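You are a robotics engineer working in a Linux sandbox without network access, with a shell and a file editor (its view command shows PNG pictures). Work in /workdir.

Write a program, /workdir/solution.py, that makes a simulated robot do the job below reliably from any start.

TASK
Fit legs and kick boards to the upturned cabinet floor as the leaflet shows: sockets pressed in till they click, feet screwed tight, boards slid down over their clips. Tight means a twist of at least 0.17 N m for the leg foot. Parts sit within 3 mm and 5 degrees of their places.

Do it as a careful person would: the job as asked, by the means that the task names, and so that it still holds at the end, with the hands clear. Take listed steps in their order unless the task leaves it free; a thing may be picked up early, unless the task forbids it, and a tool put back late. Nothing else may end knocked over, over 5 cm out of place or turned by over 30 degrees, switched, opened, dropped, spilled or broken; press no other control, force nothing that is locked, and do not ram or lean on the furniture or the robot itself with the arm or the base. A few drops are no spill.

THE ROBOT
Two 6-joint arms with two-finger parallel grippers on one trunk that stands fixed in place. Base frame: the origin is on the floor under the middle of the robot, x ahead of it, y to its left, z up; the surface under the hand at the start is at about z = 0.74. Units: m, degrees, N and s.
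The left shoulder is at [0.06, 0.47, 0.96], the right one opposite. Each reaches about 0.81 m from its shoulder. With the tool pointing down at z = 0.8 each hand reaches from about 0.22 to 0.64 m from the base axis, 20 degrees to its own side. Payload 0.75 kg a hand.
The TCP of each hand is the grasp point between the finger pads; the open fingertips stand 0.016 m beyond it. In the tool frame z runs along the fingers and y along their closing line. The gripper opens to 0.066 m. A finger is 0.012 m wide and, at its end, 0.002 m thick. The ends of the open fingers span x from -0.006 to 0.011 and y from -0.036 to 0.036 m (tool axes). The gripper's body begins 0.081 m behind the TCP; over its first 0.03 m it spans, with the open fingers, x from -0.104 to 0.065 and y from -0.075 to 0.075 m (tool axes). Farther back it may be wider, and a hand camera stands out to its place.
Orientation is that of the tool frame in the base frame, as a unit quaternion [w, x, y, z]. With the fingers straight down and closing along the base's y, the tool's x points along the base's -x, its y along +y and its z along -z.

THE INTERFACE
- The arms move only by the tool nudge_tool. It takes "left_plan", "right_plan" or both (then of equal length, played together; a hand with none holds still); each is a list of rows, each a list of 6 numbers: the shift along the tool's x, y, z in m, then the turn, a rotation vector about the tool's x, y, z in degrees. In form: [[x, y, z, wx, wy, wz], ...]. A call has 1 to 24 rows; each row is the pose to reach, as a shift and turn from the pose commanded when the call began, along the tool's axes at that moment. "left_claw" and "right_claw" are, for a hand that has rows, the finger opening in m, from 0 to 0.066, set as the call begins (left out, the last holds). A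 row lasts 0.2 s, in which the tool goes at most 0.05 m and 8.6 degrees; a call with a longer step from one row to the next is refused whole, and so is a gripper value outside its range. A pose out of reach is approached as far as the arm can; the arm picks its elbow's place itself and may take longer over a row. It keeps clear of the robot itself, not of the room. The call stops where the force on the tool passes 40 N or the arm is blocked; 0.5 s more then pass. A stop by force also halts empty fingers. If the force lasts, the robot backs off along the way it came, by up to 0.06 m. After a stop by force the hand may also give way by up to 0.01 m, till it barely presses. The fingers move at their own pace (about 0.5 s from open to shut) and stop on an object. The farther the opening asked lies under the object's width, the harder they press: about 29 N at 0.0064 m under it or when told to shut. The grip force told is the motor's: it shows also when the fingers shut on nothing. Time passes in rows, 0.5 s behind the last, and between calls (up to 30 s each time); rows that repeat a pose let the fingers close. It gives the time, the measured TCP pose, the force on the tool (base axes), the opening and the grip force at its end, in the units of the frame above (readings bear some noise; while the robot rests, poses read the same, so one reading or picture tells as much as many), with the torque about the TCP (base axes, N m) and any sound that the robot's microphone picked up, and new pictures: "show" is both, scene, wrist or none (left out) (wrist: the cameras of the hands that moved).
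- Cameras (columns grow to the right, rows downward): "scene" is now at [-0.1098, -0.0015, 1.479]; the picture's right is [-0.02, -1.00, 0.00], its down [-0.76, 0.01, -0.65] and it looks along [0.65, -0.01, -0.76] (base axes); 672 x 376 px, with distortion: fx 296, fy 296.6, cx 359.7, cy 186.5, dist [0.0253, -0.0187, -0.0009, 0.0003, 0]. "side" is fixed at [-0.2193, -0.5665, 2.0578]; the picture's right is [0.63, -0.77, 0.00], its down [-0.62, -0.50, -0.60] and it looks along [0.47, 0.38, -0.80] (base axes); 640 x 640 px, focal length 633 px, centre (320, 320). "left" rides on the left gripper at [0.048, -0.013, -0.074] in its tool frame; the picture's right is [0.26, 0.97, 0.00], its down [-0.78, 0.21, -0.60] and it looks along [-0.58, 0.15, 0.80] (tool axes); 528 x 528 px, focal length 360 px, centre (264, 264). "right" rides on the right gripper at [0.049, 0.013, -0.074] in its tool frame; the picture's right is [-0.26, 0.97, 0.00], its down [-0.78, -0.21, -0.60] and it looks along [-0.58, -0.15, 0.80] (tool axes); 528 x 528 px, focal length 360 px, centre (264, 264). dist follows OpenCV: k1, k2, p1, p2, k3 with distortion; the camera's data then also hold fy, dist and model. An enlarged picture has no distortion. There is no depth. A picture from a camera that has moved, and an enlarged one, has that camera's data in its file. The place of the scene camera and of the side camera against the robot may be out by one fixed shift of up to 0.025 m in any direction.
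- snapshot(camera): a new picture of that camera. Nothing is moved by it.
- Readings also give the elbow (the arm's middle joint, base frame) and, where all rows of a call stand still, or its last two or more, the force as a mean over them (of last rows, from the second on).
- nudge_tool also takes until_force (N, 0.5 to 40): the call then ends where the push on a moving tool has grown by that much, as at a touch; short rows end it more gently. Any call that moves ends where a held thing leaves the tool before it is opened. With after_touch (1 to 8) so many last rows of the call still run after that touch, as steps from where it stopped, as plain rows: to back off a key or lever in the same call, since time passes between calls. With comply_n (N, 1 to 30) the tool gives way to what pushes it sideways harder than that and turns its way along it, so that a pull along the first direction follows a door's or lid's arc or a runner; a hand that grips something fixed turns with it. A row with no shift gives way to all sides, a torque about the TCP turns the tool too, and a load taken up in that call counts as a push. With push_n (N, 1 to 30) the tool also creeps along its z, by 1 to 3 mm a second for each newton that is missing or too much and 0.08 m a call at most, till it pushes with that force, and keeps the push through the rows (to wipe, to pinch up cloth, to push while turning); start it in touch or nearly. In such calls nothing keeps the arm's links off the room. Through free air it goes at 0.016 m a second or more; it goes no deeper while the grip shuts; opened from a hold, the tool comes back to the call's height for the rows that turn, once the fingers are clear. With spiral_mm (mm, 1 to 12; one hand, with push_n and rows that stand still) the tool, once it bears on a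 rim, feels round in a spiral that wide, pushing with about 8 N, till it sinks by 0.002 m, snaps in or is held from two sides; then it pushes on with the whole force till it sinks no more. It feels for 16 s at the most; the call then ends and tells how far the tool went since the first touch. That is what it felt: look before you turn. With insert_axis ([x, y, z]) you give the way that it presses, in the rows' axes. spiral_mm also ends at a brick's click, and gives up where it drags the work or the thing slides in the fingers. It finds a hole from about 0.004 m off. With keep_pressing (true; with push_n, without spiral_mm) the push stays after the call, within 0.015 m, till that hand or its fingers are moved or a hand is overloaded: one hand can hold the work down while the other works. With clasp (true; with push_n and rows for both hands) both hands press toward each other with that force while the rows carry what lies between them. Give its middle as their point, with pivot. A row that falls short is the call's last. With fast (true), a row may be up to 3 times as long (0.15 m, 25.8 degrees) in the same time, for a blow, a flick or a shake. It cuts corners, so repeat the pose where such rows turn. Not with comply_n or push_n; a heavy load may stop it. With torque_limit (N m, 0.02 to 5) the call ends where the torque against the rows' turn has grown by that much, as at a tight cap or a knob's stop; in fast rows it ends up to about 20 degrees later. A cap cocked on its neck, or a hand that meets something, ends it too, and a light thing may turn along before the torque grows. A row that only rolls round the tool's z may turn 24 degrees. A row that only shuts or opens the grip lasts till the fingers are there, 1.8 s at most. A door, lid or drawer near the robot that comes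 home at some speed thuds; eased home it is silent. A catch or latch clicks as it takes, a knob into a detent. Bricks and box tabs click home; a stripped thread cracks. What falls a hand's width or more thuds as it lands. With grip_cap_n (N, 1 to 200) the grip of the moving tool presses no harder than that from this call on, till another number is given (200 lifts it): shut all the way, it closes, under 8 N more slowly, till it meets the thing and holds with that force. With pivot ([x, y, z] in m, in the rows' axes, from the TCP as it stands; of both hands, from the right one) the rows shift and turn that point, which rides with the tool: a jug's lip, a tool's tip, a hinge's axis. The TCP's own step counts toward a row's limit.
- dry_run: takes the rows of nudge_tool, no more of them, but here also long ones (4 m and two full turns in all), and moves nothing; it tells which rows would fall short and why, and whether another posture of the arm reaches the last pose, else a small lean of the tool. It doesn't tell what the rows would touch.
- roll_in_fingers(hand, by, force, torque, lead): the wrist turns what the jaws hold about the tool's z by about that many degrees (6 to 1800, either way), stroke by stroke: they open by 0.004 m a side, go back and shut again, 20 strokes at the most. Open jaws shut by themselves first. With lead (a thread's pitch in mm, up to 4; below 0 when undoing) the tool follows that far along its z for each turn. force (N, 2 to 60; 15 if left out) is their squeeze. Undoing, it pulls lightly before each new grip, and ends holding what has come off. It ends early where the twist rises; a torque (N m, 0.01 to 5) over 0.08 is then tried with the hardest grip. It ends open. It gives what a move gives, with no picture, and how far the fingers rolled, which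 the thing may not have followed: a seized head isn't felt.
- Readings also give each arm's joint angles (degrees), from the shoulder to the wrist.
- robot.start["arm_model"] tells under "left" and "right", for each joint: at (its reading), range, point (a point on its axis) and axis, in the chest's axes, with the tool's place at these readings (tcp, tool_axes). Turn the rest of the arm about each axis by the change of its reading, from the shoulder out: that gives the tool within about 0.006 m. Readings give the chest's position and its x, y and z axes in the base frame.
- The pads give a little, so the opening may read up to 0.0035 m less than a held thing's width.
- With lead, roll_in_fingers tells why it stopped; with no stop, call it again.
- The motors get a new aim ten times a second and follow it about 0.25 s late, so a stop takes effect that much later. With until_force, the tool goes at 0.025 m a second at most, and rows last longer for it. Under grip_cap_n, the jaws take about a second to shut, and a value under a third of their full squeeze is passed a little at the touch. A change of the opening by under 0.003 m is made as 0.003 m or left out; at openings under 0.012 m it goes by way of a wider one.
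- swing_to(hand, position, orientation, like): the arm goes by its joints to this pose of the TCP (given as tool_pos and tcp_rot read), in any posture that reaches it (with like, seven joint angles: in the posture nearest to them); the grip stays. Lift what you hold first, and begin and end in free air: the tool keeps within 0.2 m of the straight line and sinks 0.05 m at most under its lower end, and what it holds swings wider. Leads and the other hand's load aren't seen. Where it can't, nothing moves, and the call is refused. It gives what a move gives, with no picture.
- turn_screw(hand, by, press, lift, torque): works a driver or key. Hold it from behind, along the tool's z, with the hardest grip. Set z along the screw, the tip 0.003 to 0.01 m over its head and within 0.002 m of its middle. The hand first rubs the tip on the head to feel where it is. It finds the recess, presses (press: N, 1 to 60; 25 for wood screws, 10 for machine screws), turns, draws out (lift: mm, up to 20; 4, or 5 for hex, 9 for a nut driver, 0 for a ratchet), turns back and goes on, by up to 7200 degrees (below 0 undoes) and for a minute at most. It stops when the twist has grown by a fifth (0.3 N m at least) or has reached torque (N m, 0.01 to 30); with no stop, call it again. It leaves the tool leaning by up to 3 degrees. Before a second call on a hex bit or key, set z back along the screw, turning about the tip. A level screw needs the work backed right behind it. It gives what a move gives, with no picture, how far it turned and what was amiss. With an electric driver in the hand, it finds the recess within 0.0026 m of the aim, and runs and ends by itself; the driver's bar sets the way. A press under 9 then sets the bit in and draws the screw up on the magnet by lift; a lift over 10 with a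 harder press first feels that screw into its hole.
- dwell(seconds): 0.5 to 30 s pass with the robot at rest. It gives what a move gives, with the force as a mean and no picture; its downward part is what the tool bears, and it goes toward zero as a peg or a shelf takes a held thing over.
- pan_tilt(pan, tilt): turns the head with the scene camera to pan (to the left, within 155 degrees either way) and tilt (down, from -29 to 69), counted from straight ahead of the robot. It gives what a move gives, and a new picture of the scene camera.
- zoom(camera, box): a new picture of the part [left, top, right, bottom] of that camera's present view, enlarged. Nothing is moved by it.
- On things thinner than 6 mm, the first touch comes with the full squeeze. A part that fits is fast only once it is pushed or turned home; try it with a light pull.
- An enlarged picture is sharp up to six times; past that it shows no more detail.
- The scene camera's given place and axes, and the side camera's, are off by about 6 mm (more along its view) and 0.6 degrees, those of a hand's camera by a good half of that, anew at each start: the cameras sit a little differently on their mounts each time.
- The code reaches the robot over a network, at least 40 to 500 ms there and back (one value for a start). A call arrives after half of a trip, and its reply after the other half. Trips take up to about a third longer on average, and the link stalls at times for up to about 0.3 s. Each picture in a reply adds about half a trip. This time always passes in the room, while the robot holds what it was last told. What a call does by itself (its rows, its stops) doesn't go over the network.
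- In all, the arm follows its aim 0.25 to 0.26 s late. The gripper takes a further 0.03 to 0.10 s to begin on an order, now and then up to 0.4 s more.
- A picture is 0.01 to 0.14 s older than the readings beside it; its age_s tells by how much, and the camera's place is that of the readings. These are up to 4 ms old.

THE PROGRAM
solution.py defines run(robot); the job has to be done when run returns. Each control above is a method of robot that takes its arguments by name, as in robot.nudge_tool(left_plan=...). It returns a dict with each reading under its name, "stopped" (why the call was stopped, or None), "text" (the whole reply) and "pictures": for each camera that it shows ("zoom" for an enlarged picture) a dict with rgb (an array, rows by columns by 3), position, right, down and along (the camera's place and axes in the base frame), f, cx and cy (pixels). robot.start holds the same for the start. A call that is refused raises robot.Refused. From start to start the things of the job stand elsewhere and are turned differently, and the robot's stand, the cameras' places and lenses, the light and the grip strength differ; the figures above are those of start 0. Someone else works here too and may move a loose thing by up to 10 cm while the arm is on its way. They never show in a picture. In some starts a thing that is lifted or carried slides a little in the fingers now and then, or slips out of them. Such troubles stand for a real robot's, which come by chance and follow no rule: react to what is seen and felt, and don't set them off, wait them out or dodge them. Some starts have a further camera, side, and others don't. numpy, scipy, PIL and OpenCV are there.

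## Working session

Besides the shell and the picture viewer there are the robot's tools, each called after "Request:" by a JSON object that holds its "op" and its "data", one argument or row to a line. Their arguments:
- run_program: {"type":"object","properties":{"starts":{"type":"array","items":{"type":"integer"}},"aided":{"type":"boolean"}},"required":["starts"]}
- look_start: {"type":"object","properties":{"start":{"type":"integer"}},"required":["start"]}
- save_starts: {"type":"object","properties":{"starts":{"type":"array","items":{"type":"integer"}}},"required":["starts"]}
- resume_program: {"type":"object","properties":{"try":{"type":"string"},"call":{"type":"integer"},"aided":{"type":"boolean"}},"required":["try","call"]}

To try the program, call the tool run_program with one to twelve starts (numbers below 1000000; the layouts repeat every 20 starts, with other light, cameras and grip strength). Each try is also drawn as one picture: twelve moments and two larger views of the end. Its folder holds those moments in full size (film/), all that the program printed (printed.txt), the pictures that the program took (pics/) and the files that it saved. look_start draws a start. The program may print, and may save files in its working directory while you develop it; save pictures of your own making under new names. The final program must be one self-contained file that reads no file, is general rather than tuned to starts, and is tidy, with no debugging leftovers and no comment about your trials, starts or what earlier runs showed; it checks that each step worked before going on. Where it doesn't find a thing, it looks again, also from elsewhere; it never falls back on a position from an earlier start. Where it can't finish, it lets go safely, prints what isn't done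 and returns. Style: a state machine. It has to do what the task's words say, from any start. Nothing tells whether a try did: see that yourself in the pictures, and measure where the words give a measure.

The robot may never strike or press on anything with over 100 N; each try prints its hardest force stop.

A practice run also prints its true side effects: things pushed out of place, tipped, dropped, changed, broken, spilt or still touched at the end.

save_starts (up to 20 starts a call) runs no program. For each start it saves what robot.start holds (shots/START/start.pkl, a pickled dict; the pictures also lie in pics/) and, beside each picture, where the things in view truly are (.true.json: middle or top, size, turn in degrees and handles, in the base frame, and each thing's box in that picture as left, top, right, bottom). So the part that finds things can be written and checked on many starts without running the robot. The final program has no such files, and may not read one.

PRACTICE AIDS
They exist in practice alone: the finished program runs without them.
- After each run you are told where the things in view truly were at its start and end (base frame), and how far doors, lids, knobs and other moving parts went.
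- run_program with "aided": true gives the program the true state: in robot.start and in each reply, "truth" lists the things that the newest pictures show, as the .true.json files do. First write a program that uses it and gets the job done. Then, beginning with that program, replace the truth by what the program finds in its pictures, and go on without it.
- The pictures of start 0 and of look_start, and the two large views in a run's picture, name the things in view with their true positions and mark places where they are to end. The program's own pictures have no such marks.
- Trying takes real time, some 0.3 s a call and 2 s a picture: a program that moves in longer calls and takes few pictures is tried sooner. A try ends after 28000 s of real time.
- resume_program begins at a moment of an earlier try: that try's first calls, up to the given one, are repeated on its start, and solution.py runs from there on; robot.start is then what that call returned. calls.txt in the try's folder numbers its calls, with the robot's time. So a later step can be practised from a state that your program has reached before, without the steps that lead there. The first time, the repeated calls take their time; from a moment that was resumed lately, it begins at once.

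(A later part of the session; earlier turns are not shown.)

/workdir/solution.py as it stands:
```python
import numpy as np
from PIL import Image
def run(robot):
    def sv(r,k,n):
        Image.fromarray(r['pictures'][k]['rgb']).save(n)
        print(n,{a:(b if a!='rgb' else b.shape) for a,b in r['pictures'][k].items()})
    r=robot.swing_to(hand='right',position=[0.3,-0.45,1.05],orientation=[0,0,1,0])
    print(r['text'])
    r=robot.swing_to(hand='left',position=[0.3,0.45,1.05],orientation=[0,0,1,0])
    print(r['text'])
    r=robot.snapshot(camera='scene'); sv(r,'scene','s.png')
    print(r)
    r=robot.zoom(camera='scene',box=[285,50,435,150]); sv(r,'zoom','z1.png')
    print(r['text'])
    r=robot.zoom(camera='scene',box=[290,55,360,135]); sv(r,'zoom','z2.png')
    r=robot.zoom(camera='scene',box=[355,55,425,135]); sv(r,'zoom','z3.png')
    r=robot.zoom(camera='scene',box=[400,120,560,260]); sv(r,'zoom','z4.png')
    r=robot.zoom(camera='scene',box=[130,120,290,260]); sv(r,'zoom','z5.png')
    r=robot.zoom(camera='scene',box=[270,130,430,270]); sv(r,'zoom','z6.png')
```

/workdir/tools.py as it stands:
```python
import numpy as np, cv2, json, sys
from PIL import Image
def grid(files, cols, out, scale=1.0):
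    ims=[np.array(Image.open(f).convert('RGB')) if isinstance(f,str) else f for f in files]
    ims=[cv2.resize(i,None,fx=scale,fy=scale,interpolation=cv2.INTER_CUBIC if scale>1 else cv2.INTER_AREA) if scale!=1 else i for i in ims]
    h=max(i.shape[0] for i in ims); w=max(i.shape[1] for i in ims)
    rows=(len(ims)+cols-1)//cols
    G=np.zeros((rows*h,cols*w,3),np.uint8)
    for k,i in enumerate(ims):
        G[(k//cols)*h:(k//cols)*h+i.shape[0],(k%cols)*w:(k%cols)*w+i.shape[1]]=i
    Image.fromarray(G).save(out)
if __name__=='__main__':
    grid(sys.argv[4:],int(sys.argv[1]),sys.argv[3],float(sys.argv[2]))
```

View /workdir/tmp/a.png

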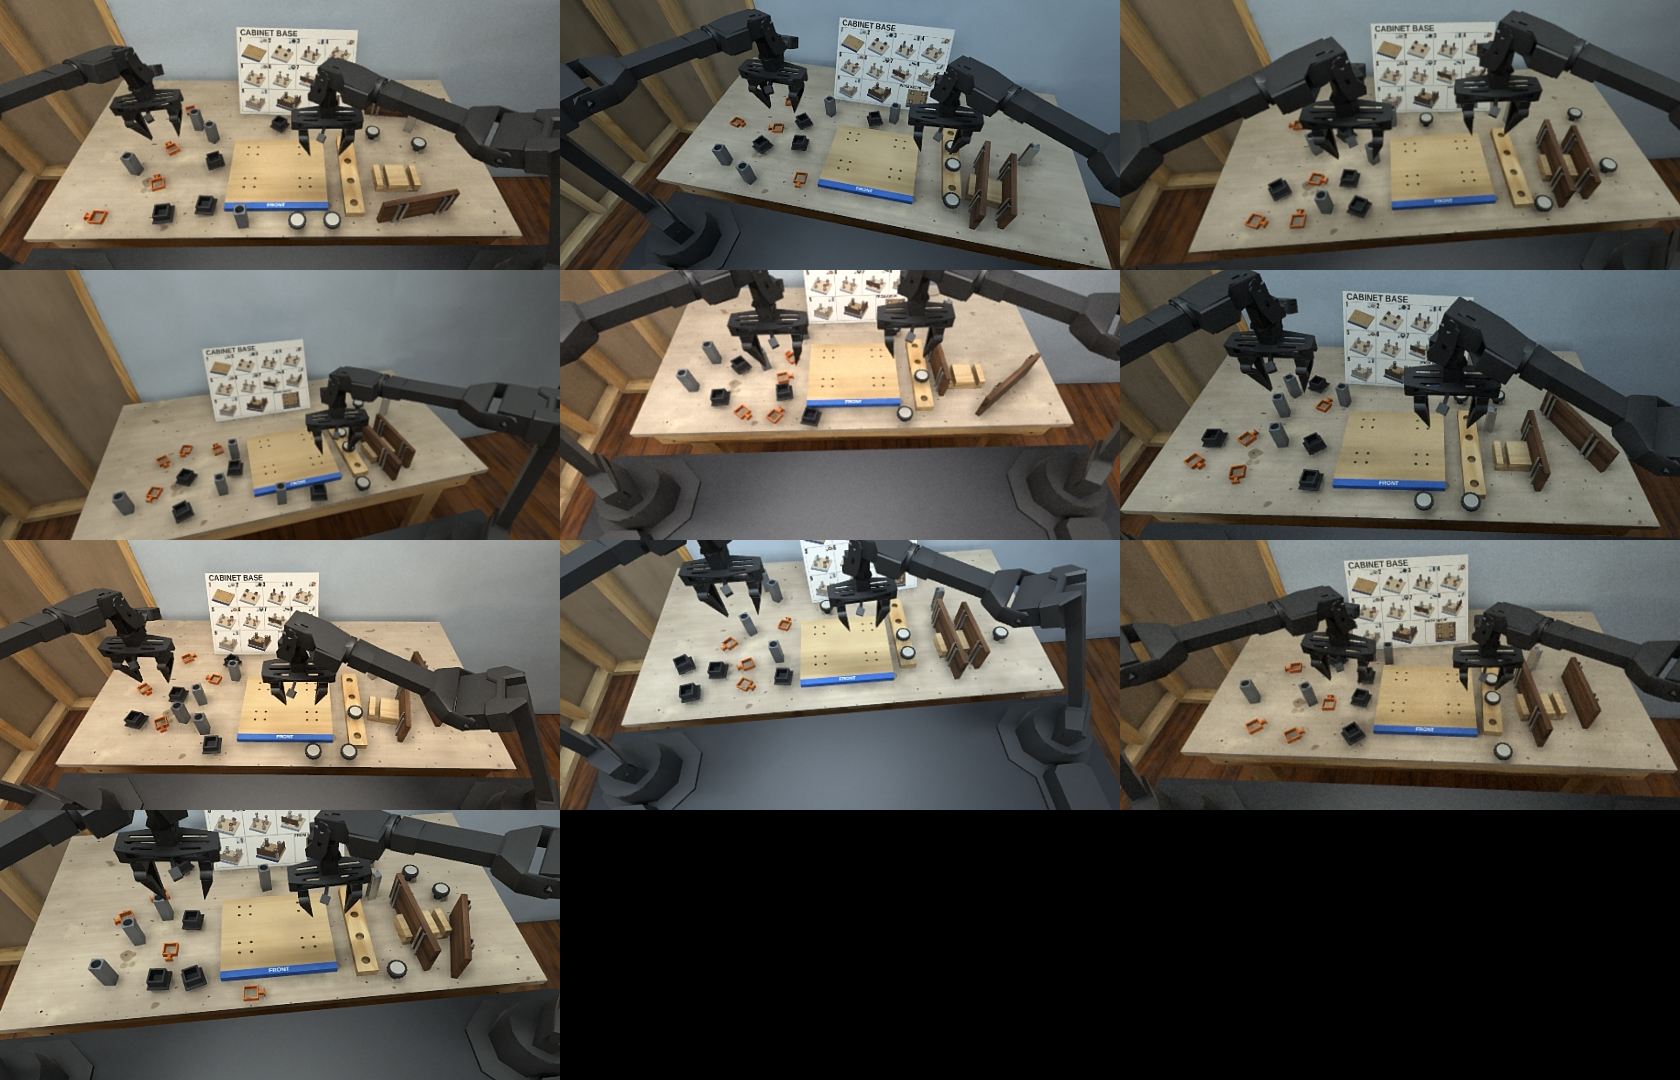

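View /workdir/tmp/b.png

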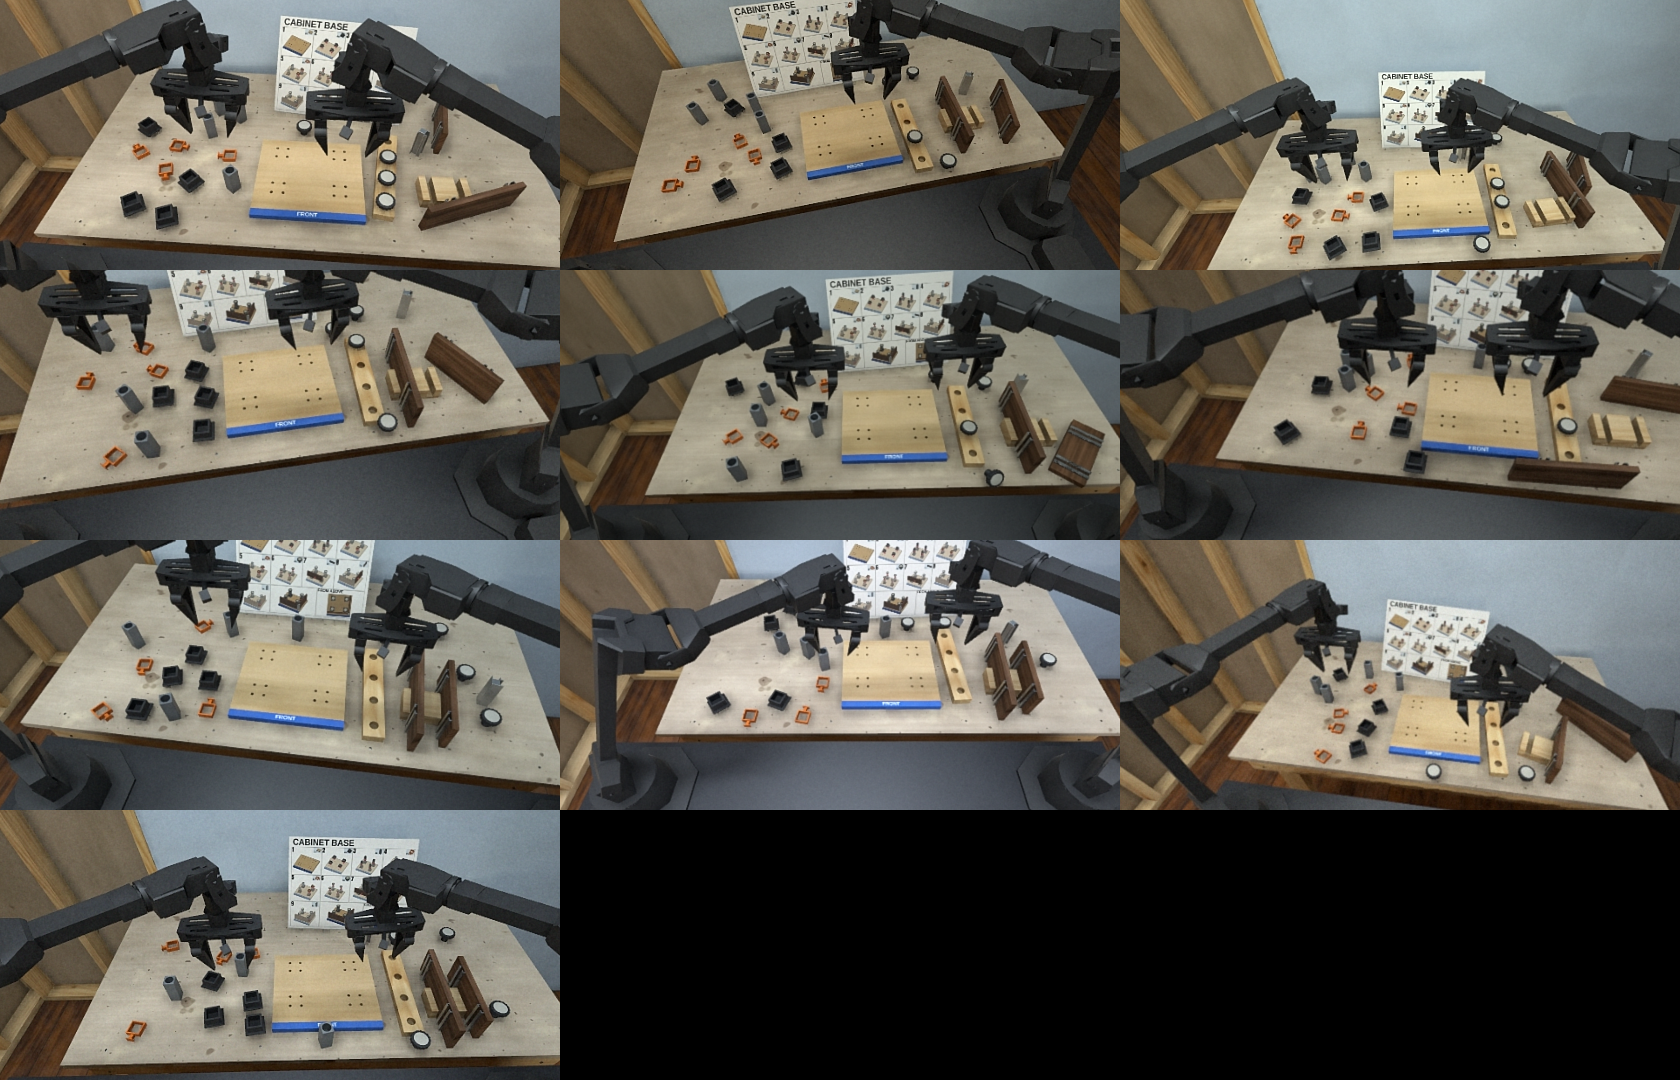

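```bash
cd /workdir; python3 - <<'EOF'
import json
names=set()
for s in range(20):
    T={}
    for c in ['scene','side','left','right']:
        for t in json.load(open(f'shots/{s}/pics/000_{c}.true.json'))['things']:
            T[(t['name'],tuple(t.get('centre',t.get('top',[]))))]=t
    print(s,len(T))
    for k,t in T.items():
        names.add(t['name'])
        if 'board' in t['name'] and 'clip' not in t['name'] or t.get('tilt',0)!=0 or t['name'] not in('leg post','kick board clip','leg socket'): print('   ',t['name'],t.get('centre'),t['size'],t.get('yaw'),t.get('tilt'),t.get('foot_top_z'))
print(names)
EOF
```

```text
0 16
    long kick board [0.731, -0.405, 0.785] [0.27, 0.023, 0.09] 83.0 0 [0.74, 0.83]
    short kick board [0.308, -0.344, 0.785] [0.215, 0.023, 0.09] 101.0 0 [0.74, 0.83]
    corner trim [0.658, -0.416, 0.785] [0.028, 0.028, 0.09] -128.0 0 [0.74, 0.83]
    leg foot [0.563, -0.42, 0.759] [0.049, 0.049, 0.038] -98.0 0 [0.74, 0.778]
1 16
    long kick board [0.413, -0.236, 0.793] [0.27, 0.023, 0.09] -7.0 0 [0.748, 0.838]
    short kick board [0.404, -0.311, 0.793] [0.215, 0.023, 0.09] -7.0 0 [0.748, 0.838]
    corner trim [0.562, -0.398, 0.785] [0.028, 0.028, 0.09] -100.0 0 [0.74, 0.83]
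    leg foot [0.347, -0.16, 0.76] [0.049, 0.049, 0.038] 164.0 4 [0.738, 0.781]
2 16
    long kick board [0.428, -0.439, 0.793] [0.27, 0.023, 0.09] -5.0 0 [0.748, 0.838]
    short kick board [0.421, -0.515, 0.793] [0.215, 0.023, 0.09] -5.0 0 [0.748, 0.838]
    corner trim [0.656, -0.375, 0.785] [0.028, 0.028, 0.09] -168.0 0 [0.74, 0.83]
    leg foot [0.298, -0.374, 0.759] [0.049, 0.049, 0.038] -87.0 0 [0.74, 0.778]
3 16
    long kick board [0.505, -0.45, 0.793] [0.27, 0.023, 0.09] 8.0 0 [0.748, 0.838]
    short kick board [0.516, -0.525, 0.793] [0.215, 0.023, 0.09] 8.0 0 [0.748, 0.838]
    corner trim [0.722, -0.606, 0.785] [0.028, 0.028, 0.09] -146.0 0 [0.74, 0.83]
    leg foot [0.373, -0.352, 0.759] [0.049, 0.049, 0.038] 140.0 0 [0.74, 0.778]
4 16
    long kick board [0.422, -0.491, 0.785] [0.27, 0.023, 0.09] -51.0 0 [0.74, 0.83]
    short kick board [0.517, -0.282, 0.785] [0.215, 0.023, 0.09] 2.0 0 [0.74, 0.83]
    corner trim [0.778, -0.355, 0.785] [0.028, 0.028, 0.09] -63.0 0 [0.74, 0.83]
    leg foot [0.326, -0.156, 0.759] [0.049, 0.049, 0.038] -72.0 0 [0.74, 0.778]
5 16
    long kick board [0.52, -0.43, 0.785] [0.27, 0.023, 0.09] 26.0 0 [0.74, 0.83]
    short kick board [0.435, -0.291, 0.793] [0.215, 0.023, 0.09] 0.0 0 [0.748, 0.838]
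    corner trim [0.544, -0.188, 0.785] [0.028, 0.028, 0.09] 82.0 0 [0.74, 0.83]
    leg foot [0.279, 0.006, 0.759] [0.049, 0.049, 0.038] 79.0 0 [0.74, 0.778]
6 16
    long kick board [0.522, -0.434, 0.785] [0.27, 0.023, 0.09] -174.0 0 [0.74, 0.83]
    short kick board [0.431, -0.325, 0.793] [0.215, 0.023, 0.09] -12.0 0 [0.748, 0.838]
    corner trim [0.611, -0.269, 0.785] [0.028, 0.028, 0.09] -148.0 0 [0.74, 0.83]
    leg foot [0.278, -0.141, 0.759] [0.049, 0.049, 0.038] -119.0 0 [0.74, 0.778]
7 16
    long kick board [0.439, -0.338, 0.793] [0.27, 0.023, 0.09] 4.0 0 [0.748, 0.838]
    short kick board [0.444, -0.413, 0.793] [0.215, 0.023, 0.09] 4.0 0 [0.748, 0.838]
    corner trim [0.624, -0.35, 0.785] [0.028, 0.028, 0.09] -7.0 0 [0.74, 0.83]
    leg foot [0.401, -0.202, 0.767] [0.049, 0.049, 0.038] -89.0 0 [0.748, 0.786]
8 16
    long kick board [0.479, -0.307, 0.793] [0.27, 0.023, 0.09] 6.0 0 [0.748, 0.838]
    short kick board [0.526, -0.471, 0.785] [0.215, 0.023, 0.09] -177.0 0 [0.74, 0.83]
    corner trim [0.666, -0.357, 0.785] [0.028, 0.028, 0.09] -148.0 0 [0.74, 0.83]
    leg foot [0.314, -0.212, 0.759] [0.049, 0.049, 0.038] 22.0 0 [0.74, 0.778]
9 16
    long kick board [0.433, -0.363, 0.793] [0.27, 0.023, 0.09] 5.0 0 [0.748, 0.838]
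    short kick board [0.375, -0.481, 0.785] [0.215, 0.023, 0.09] 162.0 0 [0.74, 0.83]
    corner trim [0.579, -0.292, 0.785] [0.028, 0.028, 0.09] -75.0 0 [0.74, 0.83]
    leg foot [0.298, -0.295, 0.759] [0.049, 0.049, 0.038] -168.0 0 [0.74, 0.778]
10 16
    long kick board [0.376, -0.414, 0.785] [0.27, 0.023, 0.09] -70.0 0 [0.74, 0.83]
    short kick board [0.694, -0.401, 0.785] [0.215, 0.023, 0.09] -12.0 0 [0.74, 0.83]
    corner trim [0.587, -0.321, 0.785] [0.028, 0.028, 0.09] 51.0 0 [0.74, 0.83]
    leg foot [0.376, -0.2, 0.767] [0.049, 0.049, 0.038] -98.0 0 [0.748, 0.786]
11 16
    long kick board [0.45, -0.451, 0.793] [0.27, 0.023, 0.09] -3.0 0 [0.748, 0.838]
    short kick board [0.431, -0.627, 0.785] [0.215, 0.023, 0.09] -15.0 0 [0.74, 0.83]
    corner trim [0.585, -0.564, 0.785] [0.028, 0.028, 0.09] 157.0 0 [0.74, 0.83]
    leg foot [0.285, -0.379, 0.759] [0.049, 0.049, 0.038] -82.0 0 [0.74, 0.778]
12 16
    long kick board [0.465, -0.53, 0.785] [0.27, 0.023, 0.09] 5.0 0 [0.74, 0.83]
    short kick board [0.531, -0.61, 0.785] [0.215, 0.023, 0.09] -16.0 0 [0.74, 0.83]
    corner trim [0.666, -0.221, 0.785] [0.028, 0.028, 0.09] 108.0 0 [0.74, 0.83]
    leg foot [0.278, -0.212, 0.759] [0.049, 0.049, 0.038] -7.0 0 [0.74, 0.778]
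13 16
    long kick board [0.412, -0.371, 0.793] [0.27, 0.023, 0.09] -5.0 0 [0.748, 0.838]
    short kick board [0.422, -0.546, 0.785] [0.215, 0.023, 0.09] -153.0 0 [0.74, 0.83]
    corner trim [0.698, -0.476, 0.785] [0.028, 0.028, 0.09] 156.0 0 [0.74, 0.83]
    leg foot [0.29, -0.3, 0.76] [0.049, 0.049, 0.038] -102.0 6 [0.738, 0.781]
14 16
    long kick board [0.41, -0.463, 0.793] [0.27, 0.023, 0.09] -2.0 0 [0.748, 0.838]
    short kick board [0.344, -0.628, 0.751] [0.215, 0.023, 0.09] -40.0 90 [0.74, 0.763]
    corner trim [0.571, -0.518, 0.785] [0.028, 0.028, 0.09] 175.0 0 [0.74, 0.83]
    leg foot [0.268, -0.358, 0.757] [0.049, 0.049, 0.038] 40.0 61 [0.723, 0.792]
15 16
    long kick board [0.275, -0.308, 0.785] [0.27, 0.023, 0.09] -89.0 0 [0.74, 0.83]
    short kick board [0.545, -0.558, 0.785] [0.215, 0.023, 0.09] -98.0 0 [0.74, 0.83]
    corner trim [0.66, -0.562, 0.785] [0.028, 0.028, 0.09] -43.0 0 [0.74, 0.83]
    leg foot [0.653, -0.376, 0.759] [0.049, 0.049, 0.038] 148.0 0 [0.74, 0.778]
16 16
    long kick board [0.418, -0.223, 0.793] [0.27, 0.023, 0.09] -6.0 0 [0.748, 0.838]
    short kick board [0.41, -0.299, 0.793] [0.215, 0.023, 0.09] -6.0 0 [0.748, 0.838]
    corner trim [0.466, -0.421, 0.785] [0.028, 0.028, 0.09] 169.0 0 [0.74, 0.83]
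    leg foot [0.394, -0.416, 0.759] [0.049, 0.049, 0.038] 61.0 0 [0.74, 0.778]
17 16
    long kick board [0.417, -0.429, 0.793] [0.27, 0.023, 0.09] -6.0 0 [0.748, 0.838]
    short kick board [0.409, -0.505, 0.793] [0.215, 0.023, 0.09] -6.0 0 [0.748, 0.838]
    corner trim [0.598, -0.512, 0.785] [0.028, 0.028, 0.09] 32.0 0 [0.74, 0.83]
    leg foot [0.668, -0.18, 0.759] [0.049, 0.049, 0.038] 122.0 0 [0.74, 0.778]
18 16
    long kick board [0.554, -0.488, 0.785] [0.27, 0.023, 0.09] -139.0 0 [0.74, 0.83]
    short kick board [0.436, -0.331, 0.793] [0.215, 0.023, 0.09] -18.0 0 [0.748, 0.838]
    corner trim [0.808, -0.339, 0.785] [0.028, 0.028, 0.09] -120.0 0 [0.74, 0.83]
    leg foot [0.346, -0.235, 0.759] [0.049, 0.049, 0.038] 94.0 0 [0.74, 0.778]
19 16
    long kick board [0.4, -0.409, 0.793] [0.27, 0.023, 0.09] -1.0 0 [0.748, 0.838]
    short kick board [0.398, -0.485, 0.793] [0.215, 0.023, 0.09] -1.0 0 [0.748, 0.838]
    corner trim [0.672, -0.26, 0.785] [0.028, 0.028, 0.09] 118.0 0 [0.74, 0.83]
    leg foot [0.66, -0.354, 0.759] [0.049, 0.049, 0.038] 141.0 0 [0.74, 0.778]
{'kick board clip', 'long kick board', 'leg foot', 'corner trim', 'short kick board', 'leg post', 'leg socket'}
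```

```bash
cd /workdir
cat > explib.py <<'EOF'
import numpy as np, pickle, time
from scipy.spatial.transform import Rotation as Rot
def qR(q): return Rot.from_quat([q[1],q[2],q[3],q[0]]).as_matrix()
def Rq(R):
    q=Rot.from_matrix(R).as_quat(); return [float(q[3]),float(q[0]),float(q[1]),float(q[2])]
def Rz(d): return Rot.from_euler('z',d,degrees=True).as_matrix()
def Ry(d): return Rot.from_euler('y',d,degrees=True).as_matrix()
def Rx(d): return Rot.from_euler('x',d,degrees=True).as_matrix()
DOWN=np.diag([-1.,1,-1])
class Bot:
    def __init__(s,robot):
        s.r=robot; s.last=robot.start; s.log=[]; s.cmd={}
        for h in('left','right'): s.cmd[h]=s.meas(h)
    def meas(s,h): return np.array(s.last[h+'_tool_pos']),qR(s.last[h+'_tcp_rot'])
    def call(s,name,tag='',**k):
        r=getattr(s.r,name)(**k)
        if 'left_tool_pos' in r: s.last=r
        s.log.append(dict(name=name,tag=tag,args=k,reply=r,state={a:b for a,b in s.last.items() if a not in('pictures','truth')},cmd=dict(s.cmd)))
        return r
    def swing(s,h,p,R,**k):
        try:
            r=s.call('swing_to',hand=h,position=[float(v) for v in p],orientation=Rq(R),**k)
        except s.r.Refused as e:
            print('refused',p,e); return None
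        s.cmd[h]=(np.array(p,float),R); return r
    def rows(s,h,p,R,step=0.04,ang=8):
        p0,R0=s.cmd[h]; d=R0.T@(np.array(p)-p0); w=Rot.from_matrix(R0.T@R).as_rotvec(degrees=True)
        n=int(max(1,np.ceil(np.linalg.norm(d)/step),np.ceil(np.linalg.norm(w)/ang)))
        return [[float(v) for v in np.r_[d,w]*(i+1)/n] for i in range(n)]
    def move(s,h,p,R,step=0.04,ang=8,hold=0,claw=None,**k):
        rows=s.rows(h,p,R,step,ang); rows+= [rows[-1]]*hold
        k[h+'_plan']=rows
        if claw is not None: k[h+'_claw']=claw
        r=s.call('nudge_tool',**k); s.cmd[h]=(np.array(p,float),R)
        if r['stopped']: print('stopped',r['stopped'])
        return r
    def snap(s,c,tag=''): return s.call('snapshot',tag,camera=c)['pictures'][c]
    def zoom(s,c,box,tag=''): return s.call('zoom',tag,camera=c,box=[int(v) for v in box])['pictures']['zoom']
    def zoomat(s,c,pic,P,half,tag=''):
        d=np.array(P)-pic['position']; u=pic['cx']+pic['f']*(d@pic['right'])/(d@pic['along']); v=pic['cy']+pic['f']*(d@pic['down'])/(d@pic['along'])
        w=pic['f']*half/(d@pic['along']); H,W=pic['rgb'].shape[:2]
        return s.zoom(c,[max(0,u-w),max(0,v-w),min(W,u+w),min(H,v+w)],tag)
    def save(s,n='log.pkl'): pickle.dump(dict(start=s.r.start,log=s.log),open(n,'wb'))
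    def brief(s,h):
        r=s.last; p,R=s.meas(h); pc,Rc=s.cmd[h]
        return f"t={r['time_s']} p={p} err={np.round((p-pc)*1e3,1)} rot={np.round(Rot.from_matrix(R@Rc.T).as_rotvec(degrees=True),2)} F={r[h+'_ft_force']} M={r[h+'_moment']} gap={r[h+'_finger_gap']} g={r[h+'_grasp_force']}"
EOF
cat > exp1.py <<'EOF'
def run(robot):
    b=Bot(robot); t0=time.time()
    b.swing('right',[0.3,-0.45,1.05],DOWN); b.swing('left',[0.3,0.45,1.05],DOWN)
    p=b.snap('scene')
    for box in ([292,60,404,123],[292,85,404,148]): b.zoom('scene',box,'leaf')
    def view(h,P,yaw,dist,half,pitch=0,tag=''):
        R=Rz(yaw)@Ry(-pitch)@DOWN
        cam=np.array([.048,-.013 if h=='left' else .013,-.074]); al=np.array([-.58,.15 if h=='left' else -.15,.8])
        pos=np.array(P)-R@(cam+al*dist)
        if b.swing(h,pos+[0,0,.06],R) is None: return
        b.move(h,pos,R)
        print(tag,b.brief(h),time.time()-t0)
        pic=b.snap(h,tag)
        if half: b.zoomat(h,pic,P,half,tag)
        b.move(h,pos+[0,0,.06],R)
    view('left',[.335,.252,.76],-30,.17,.05,0,'socket')
    view('left',[.335,.252,.76],-30,.2,.05,35,'socket')
    view('left',[.427,.42,.747],0,.2,.05,0,'clip')
    view('left',[.427,.42,.747],-70,.2,.05,-20,'clip')
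    view('left',[.285,.141,.79],-50,.2,.06,-15,'post')
    view('left',[.76,-.0,.80],-30,.25,.1,30,'leaf')
    b.swing('left',[0.3,0.45,1.05],DOWN)
    view('right',[.563,-.42,.759],0,.22,.05,0,'foot')
    view('right',[.563,-.42,.759],0,.25,.05,25,'foot')
    view('right',[.658,-.416,.82],0,.16,.04,-30,'trim')
    view('right',[.658,-.416,.79],40,.2,.07,0,'trim')
    view('right',[.31,-.40,.82],0,.16,.04,-35,'rail')
    view('right',[.72,-.48,.79],0,.22,.07,0,'rail')
    b.save()
EOF
cat explib.py exp1.py > solution.py
```

```text
(no output)
```

Request:
{"op": "run_program", "data": {
  "starts": [0],
  "aided": true
}}

```text
start 0: the program ran to its end; ended at 41 s after 54 calls; force stops 0; side effects: none; picture: runs/003_start0/film.png
truly, at the start (base frame, m): leg post middle [0.671, 0.342, 0.78], turned -5.0 degrees; leg post middle [0.285, 0.141, 0.78], turned -83.0 degrees; leg post middle [0.472, 0.499, 0.78], turned 76.0 degrees; leg post middle [0.61, 0.279, 0.78], turned -123.0 degrees; kick board clip middle [0.569, 0.416, 0.747], turned 128.0 degrees; kick board clip middle [0.427, 0.42, 0.747], turned 111.0 degrees; kick board clip middle [0.307, 0.559, 0.747], turned 176.0 degrees; kick board clip middle [0.756, 0.391, 0.747], turned -66.0 degrees; long kick board middle [0.731, -0.405, 0.785], turned 83.0 degrees; short kick board middle [0.308, -0.344, 0.785], turned 101.0 degrees; corner trim middle [0.658, -0.416, 0.785], turned -128.0 degrees; leg socket middle [0.335, 0.252, 0.76], turned -94.0 degrees; leg socket middle [0.309, 0.366, 0.76], turned -83.0 degrees; leg socket middle [0.671, 0.05, 0.76], turned -35.0 degrees; leg socket middle [0.501, 0.255, 0.76], turned -158.0 degrees; leg foot middle [0.563, -0.42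, 0.759], turned -98.0 degrees
truly, at the end (base frame, m): leg post middle [0.671, 0.342, 0.78], turned -5.0 degrees; leg post middle [0.285, 0.141, 0.78], turned -83.0 degrees; leg post middle [0.472, 0.499, 0.78], turned 76.0 degrees; leg post middle [0.61, 0.279, 0.78], turned -123.0 degrees; kick board clip middle [0.569, 0.416, 0.747], turned 128.0 degrees; kick board clip middle [0.427, 0.42, 0.747], turned 111.0 degrees; kick board clip middle [0.307, 0.559, 0.747], turned 176.0 degrees; kick board clip middle [0.756, 0.391, 0.747], turned -66.0 degrees; long kick board middle [0.731, -0.405, 0.785], turned 83.0 degrees; short kick board middle [0.308, -0.344, 0.785], turned 101.0 degrees; corner trim middle [0.658, -0.416, 0.785], turned -128.0 degrees; leg socket middle [0.335, 0.252, 0.76], turned -94.0 degrees; leg socket middle [0.309, 0.366, 0.76], turned -83.0 degrees; leg socket middle [0.671, 0.05, 0.76], turned -35.0 degrees; leg socket middle [0.501, 0.255, 0.76], turned -158.0 degrees; leg foot middle [0.563, -0.42, 0.759], turned -98.0 degrees
socket t=5.8 p=[0.2858 0.2686 0.8226] err=[0.9 2.1 0.6] rot=[0.34 0.38 0.34] F=[0.6, 0.7, 1.1] M=[0.02, 0.0, 0.07] gap=0.0661 g=0.0 5.891831159591675
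socket t=10.3 p=[0.2364 0.2899 0.8179] err=[ 0.9  0.1 26.5] rot=[0.29 0.26 0.42] F=[1.4, 0.6, 1.3] M=[0.0, 0.07, 0.0] gap=0.0661 g=0.1 10.858055114746094
clip t=14.6 p=[0.3576 0.4023 0.8326] err=[-1.4 -0.7 -0.4] rot=[ 0.11  0.23 -0.23] F=[0.7, -0.6, 2.3] M=[0.04, 0.0, 0.04] gap=0.0661 g=0.1 15.518867254257202
clip t=18.2 p=[0.3985 0.4473 0.8494] err=[-0.7  0.7 -1.7] rot=[-0.14  0.45  0.35] F=[1.0, 0.7, 1.0] M=[-0.03, 0.05, -0.01] gap=0.0661 g=0.1 19.49130654335022
post t=22.1 p=[0.2442 0.1653 0.8885] err=[ 0.1  2.  -2.2] rot=[0.54 0.08 0.09] F=[-0.3, -0.6, 1.4] M=[0.06, 0.0, -0.03] gap=0.0661 g=0.0 24.007396697998047
refused [0.6204404  0.05228461 0.9206192 ] it found no way there; nothing moved
foot t=27.5 p=[ 0.4817 -0.403   0.8585] err=[-1.7 -3.  -2.5] rot=[-0.11  0.69  0.11] F=[0.7, 0.1, 0.7] M=[-0.03, 0.0, 0.01] gap=0.0661 g=0.1 29.959543466567993
foot t=31.1 p=[ 0.4201 -0.397   0.8291] err=[-1.7 -1.5 -3.1] rot=[ 0.02  0.63 -0.11] F=[1.0, -0.7, 1.8] M=[-0.01, 0.02, -0.02] gap=0.0661 g=0.1 33.587114095687866
refused [ 0.64620206 -0.405       0.94916537] it found no way there; nothing moved
trim t=35.5 p=[ 0.5929 -0.4451  0.8714] err=[-2.1  1.6 -4.6] rot=[-0.06  0.83 -0.23] F=[0.9, -0.7, -0.2] M=[0.0, -0.01, -0.05] gap=0.0661 g=0.2 38.716965675354004
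rail t=39.4 p=[ 0.3034 -0.3908  0.8891] err=[-0.9 -1.8 -0.8] rot=[-0.32  0.17 -0.26] F=[0.0, 0.1, 0.7] M=[-0.04, 0.01, -0.04] gap=0.0661 g=0.1 43.088290214538574
refused [ 0.6404 -0.46    0.952 ] it found no way there; nothing moved
```

```bash
cd /workdir; ls runs/003_start0/pics/*.png | tr '\n' ' '; python3 - <<'EOF'
import pickle
from tools import grid
L=pickle.load(open('runs/003_start0/log.pkl','rb'))['log']
ims=[(l['name'],l['tag'],list(l['reply']['pictures'].values())[0]['rgb']) for l in L if l['reply'].get('pictures')]
grid([i[2] for i in ims if i[1] in('socket','clip','post') and i[0]=='zoom']+[i[2] for i in ims if i[1]=='socket' and i[0]!='zoom'][:1],3,'tmp/a.png')
grid([i[2] for i in ims if i[1] in('foot','trim','rail') and i[0]=='zoom']+[i[2] for i in ims if i[1] in('trim','rail') and i[0]!='zoom'],3,'tmp/b.png')
grid([ims[2][2][130:,200:]],1,'tmp/c.png',3)
EOF
```

```text
runs/003_start0/pics/000_left.png runs/003_start0/pics/000_right.png runs/003_start0/pics/000_scene.png runs/003_start0/pics/000_side.png runs/003_start0/pics/003_scene.png runs/003_start0/pics/004_zoom.png runs/003_start0/pics/005_zoom.png runs/003_start0/pics/008_left.png runs/003_start0/pics/009_zoom.png runs/003_start0/pics/014_left.png runs/003_start0/pics/015_zoom.png runs/003_start0/pics/020_left.png runs/003_start0/pics/021_zoom.png runs/003_start0/pics/025_left.png runs/003_start0/pics/026_zoom.png runs/003_start0/pics/031_left.png runs/003_start0/pics/032_zoom.png runs/003_start0/pics/039_right.png runs/003_start0/pics/040_zoom.png runs/003_start0/pics/044_right.png runs/003_start0/pics/045_zoom.png runs/003_start0/pics/051_right.png runs/003_start0/pics/052_zoom.png runs/003_start0/pics/057_right.png runs/003_start0/pics/058_zoom.png 
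```

View /workdir/tmp/a.png

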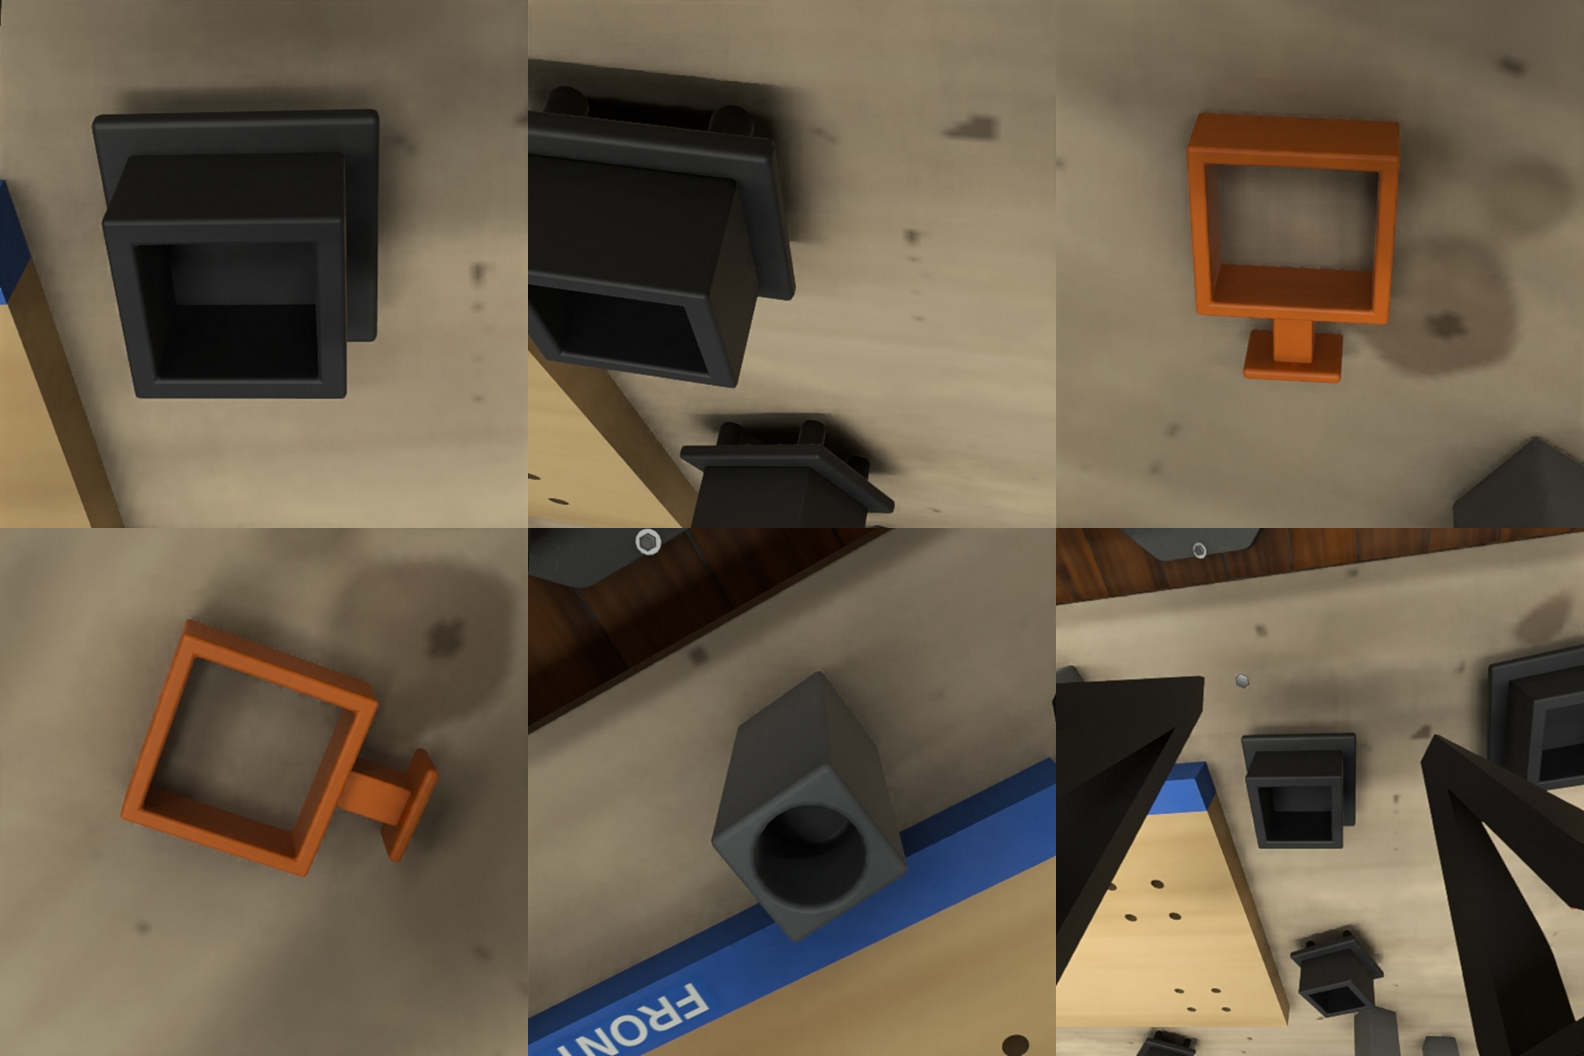

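View /workdir/tmp/b.png

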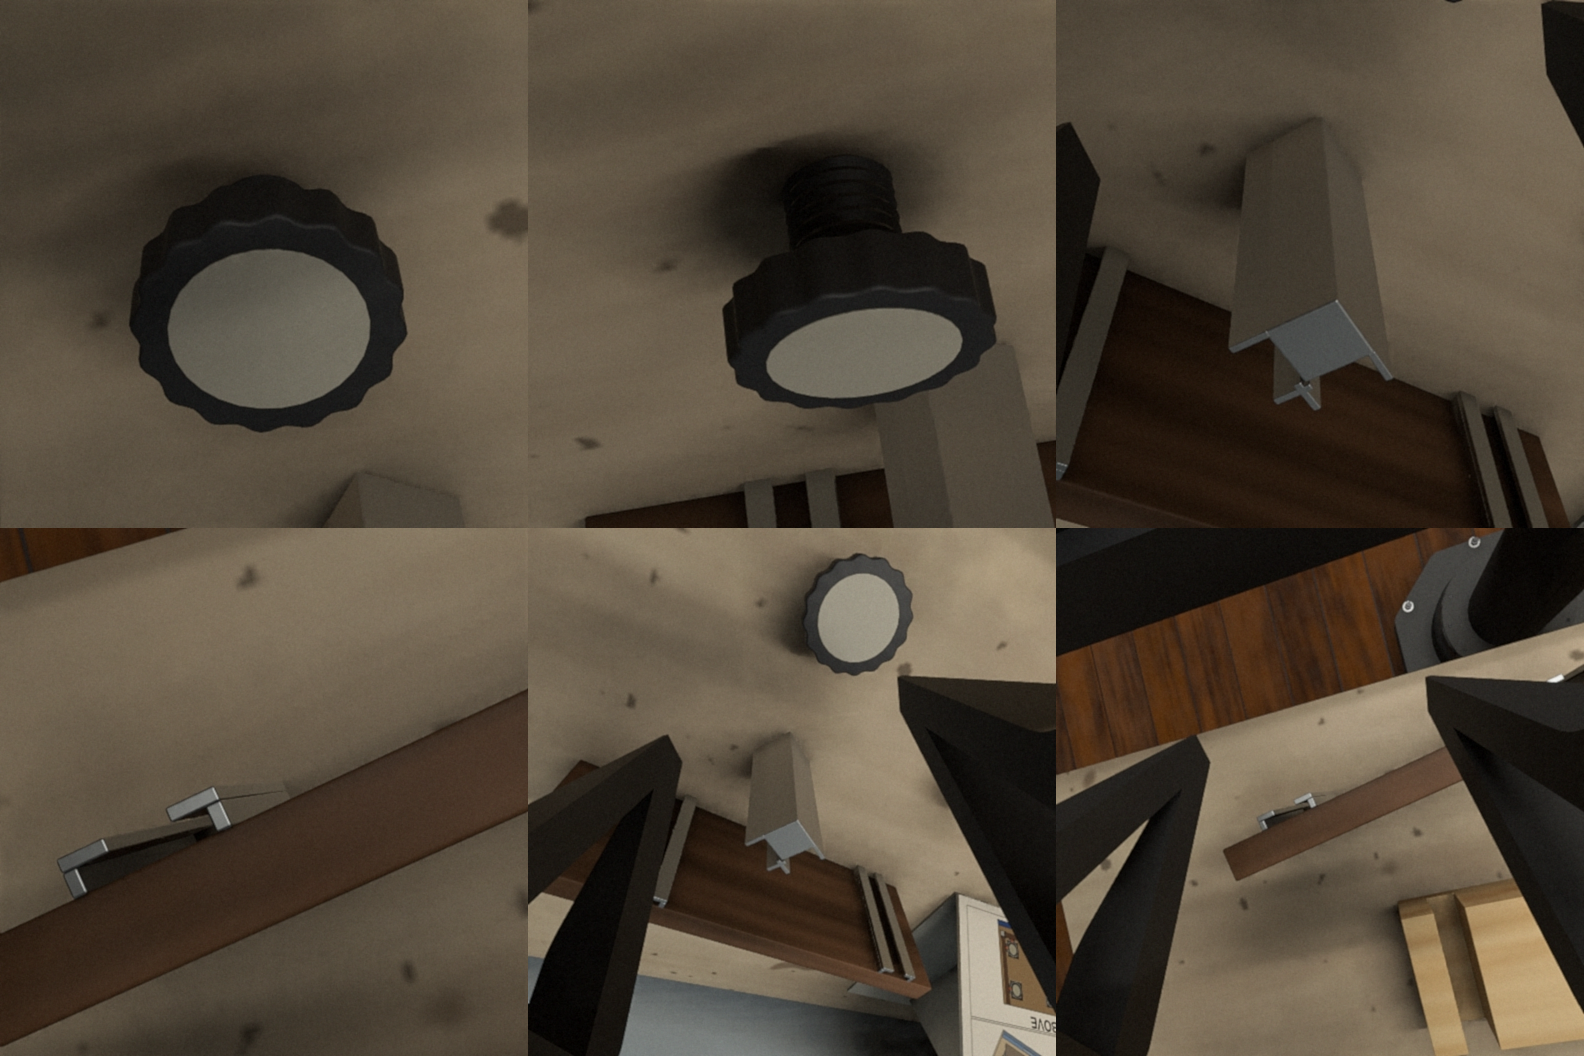

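View /workdir/tmp/c.png

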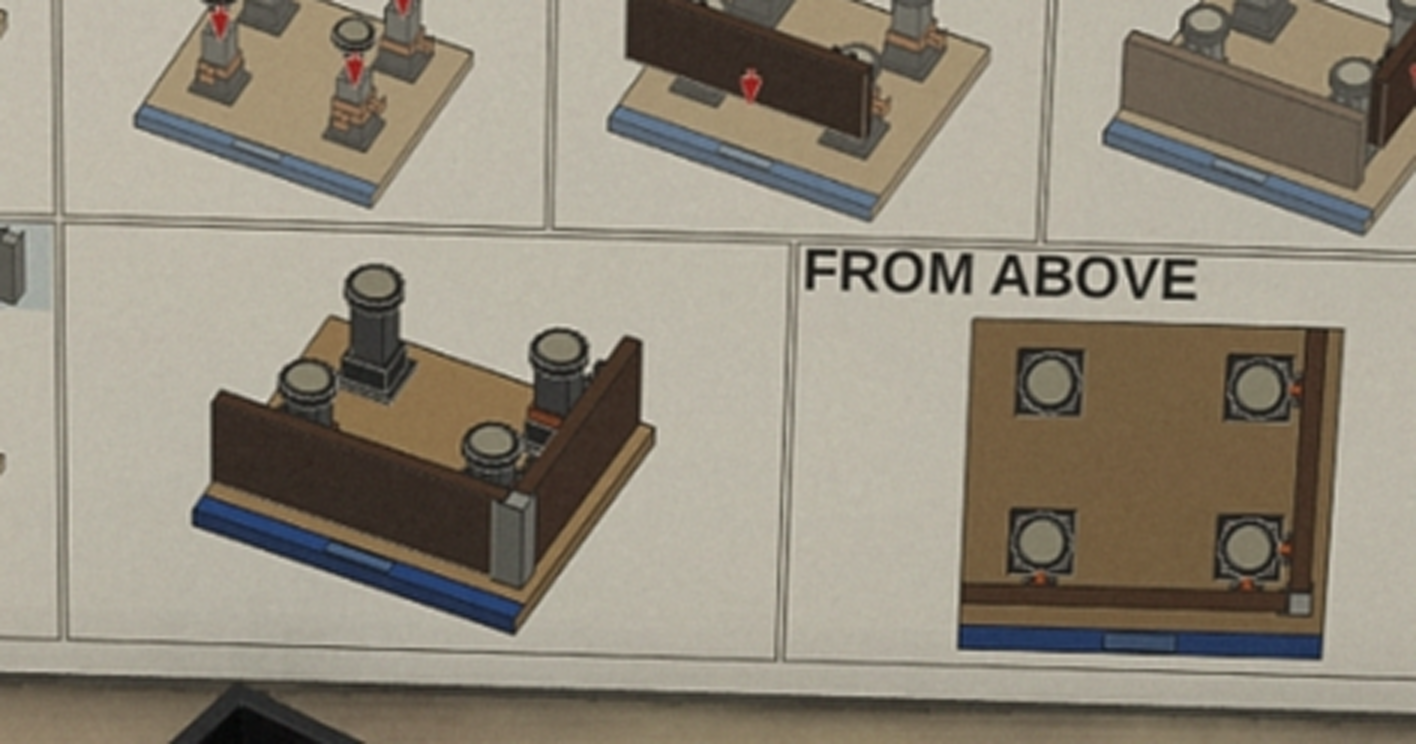

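```bash
cd /workdir
python3 - <<'EOF'
import json, numpy as np, cv2
from PIL import Image
im=np.array(Image.open('runs/002_start0/pics/009_zoom.png').convert('RGB')); c=json.load(open('runs/002_start0/pics/009_zoom.json'))
def bp(u,v,z):
    d=np.array(c['along'])+np.array(c['right'])*(u-c['cx'])/c['f']+np.array(c['down'])*(v-c['cy'])/c['f']
    p=np.array(c['position']); return p+d*(z-p[2])/d[2]
g=im[...,0].astype(np.float32); bg=cv2.medianBlur(im[...,0],21).astype(np.float32)
m=((g<0.6*bg)&(bg>140)).astype(np.uint8)
n,l,st,ce=cv2.connectedComponentsWithStats(m)
for i in range(1,n):
    if 15<st[i,4]<70 and 190<ce[i,0]<420 and 110<ce[i,1]<260: print(st[i,4],np.round(bp(ce[i,0]+.5,ce[i,1]+.5,0.758),4))
for u,v in[(226,583-454),(510,583-454),(526,802-454),(189,800-454)]: print(bp(u/1.2,v/1.2,.758))
EOF
cat > exp2.py <<'EOF'
def run(robot):
    b=Bot(robot); rng=np.random.default_rng(1)
    b.swing('right',[0.3,-0.45,1.05],DOWN); b.swing('left',[0.3,0.45,1.05],DOWN)
    b.call('pan_tilt',pan=0,tilt=52)
    b.zoom('scene',[290,130,430,230],'floor')
    C=np.array([0.47,0.02,0.758])
    for h,sg in(('left',1),('right',-1)):
        n=0
        while n<28:
            yaw=sg*rng.uniform(-130,30); pitch=rng.uniform(-25,45); dist=rng.uniform(.26,.36)
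            R=Rz(yaw)@Ry(-pitch)@Rx(rng.uniform(-12,12))@DOWN
            cam=np.array([.048,-.013*sg,-.074]); al=np.array([-.58,.15*sg,.8])+[.25,0,.18]; al/=np.linalg.norm(al)
            pos=C+np.r_[rng.uniform(-.03,.03,2),0]-R@(cam+al*dist)
            w=pos-.2*R[:,2]
            if not(.3<np.linalg.norm(w-[.06,.47*sg,.96])<.595) or pos[2]<.9: continue
            if b.swing(h,pos,R) is None: continue
            n+=1
            b.snap(h,'cal')
            if n%4==0:
                b.move(h,pos+rng.uniform(-.006,.006,3),Rot.from_rotvec(rng.uniform(-2,2,3),degrees=True).as_matrix()@R); b.snap(h,'cal')
        b.swing(h,[0.3,0.45*sg,1.05],DOWN)
    b.save()
EOF
cat explib.py exp2.py > solution.py
```

```text
22 [0.5441 0.1546 0.758 ]
23 [0.5436 0.1233 0.758 ]
22 [ 0.5422 -0.0102  0.758 ]
21 [ 0.542  -0.0411  0.758 ]
25 [0.513  0.1547 0.758 ]
25 [0.5126 0.1239 0.758 ]
21 [ 0.5113 -0.0101  0.758 ]
22 [ 0.511  -0.0411  0.758 ]
31 [0.418  0.1552 0.758 ]
30 [0.4178 0.1244 0.758 ]
29 [ 0.4166 -0.0095  0.758 ]
28 [ 0.4164 -0.0405  0.758 ]
32 [ 0.3855 -0.0094  0.758 ]
31 [ 0.3855 -0.0401  0.758 ]
31 [0.3872 0.1553 0.758 ]
31 [0.3868 0.1242 0.758 ]
[0.57770472 0.2030073  0.758     ]
[ 0.57316102 -0.09010582  0.758     ]
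[ 0.31449965 -0.08667874  0.758     ]
[0.32095423 0.20278889 0.758     ]
```

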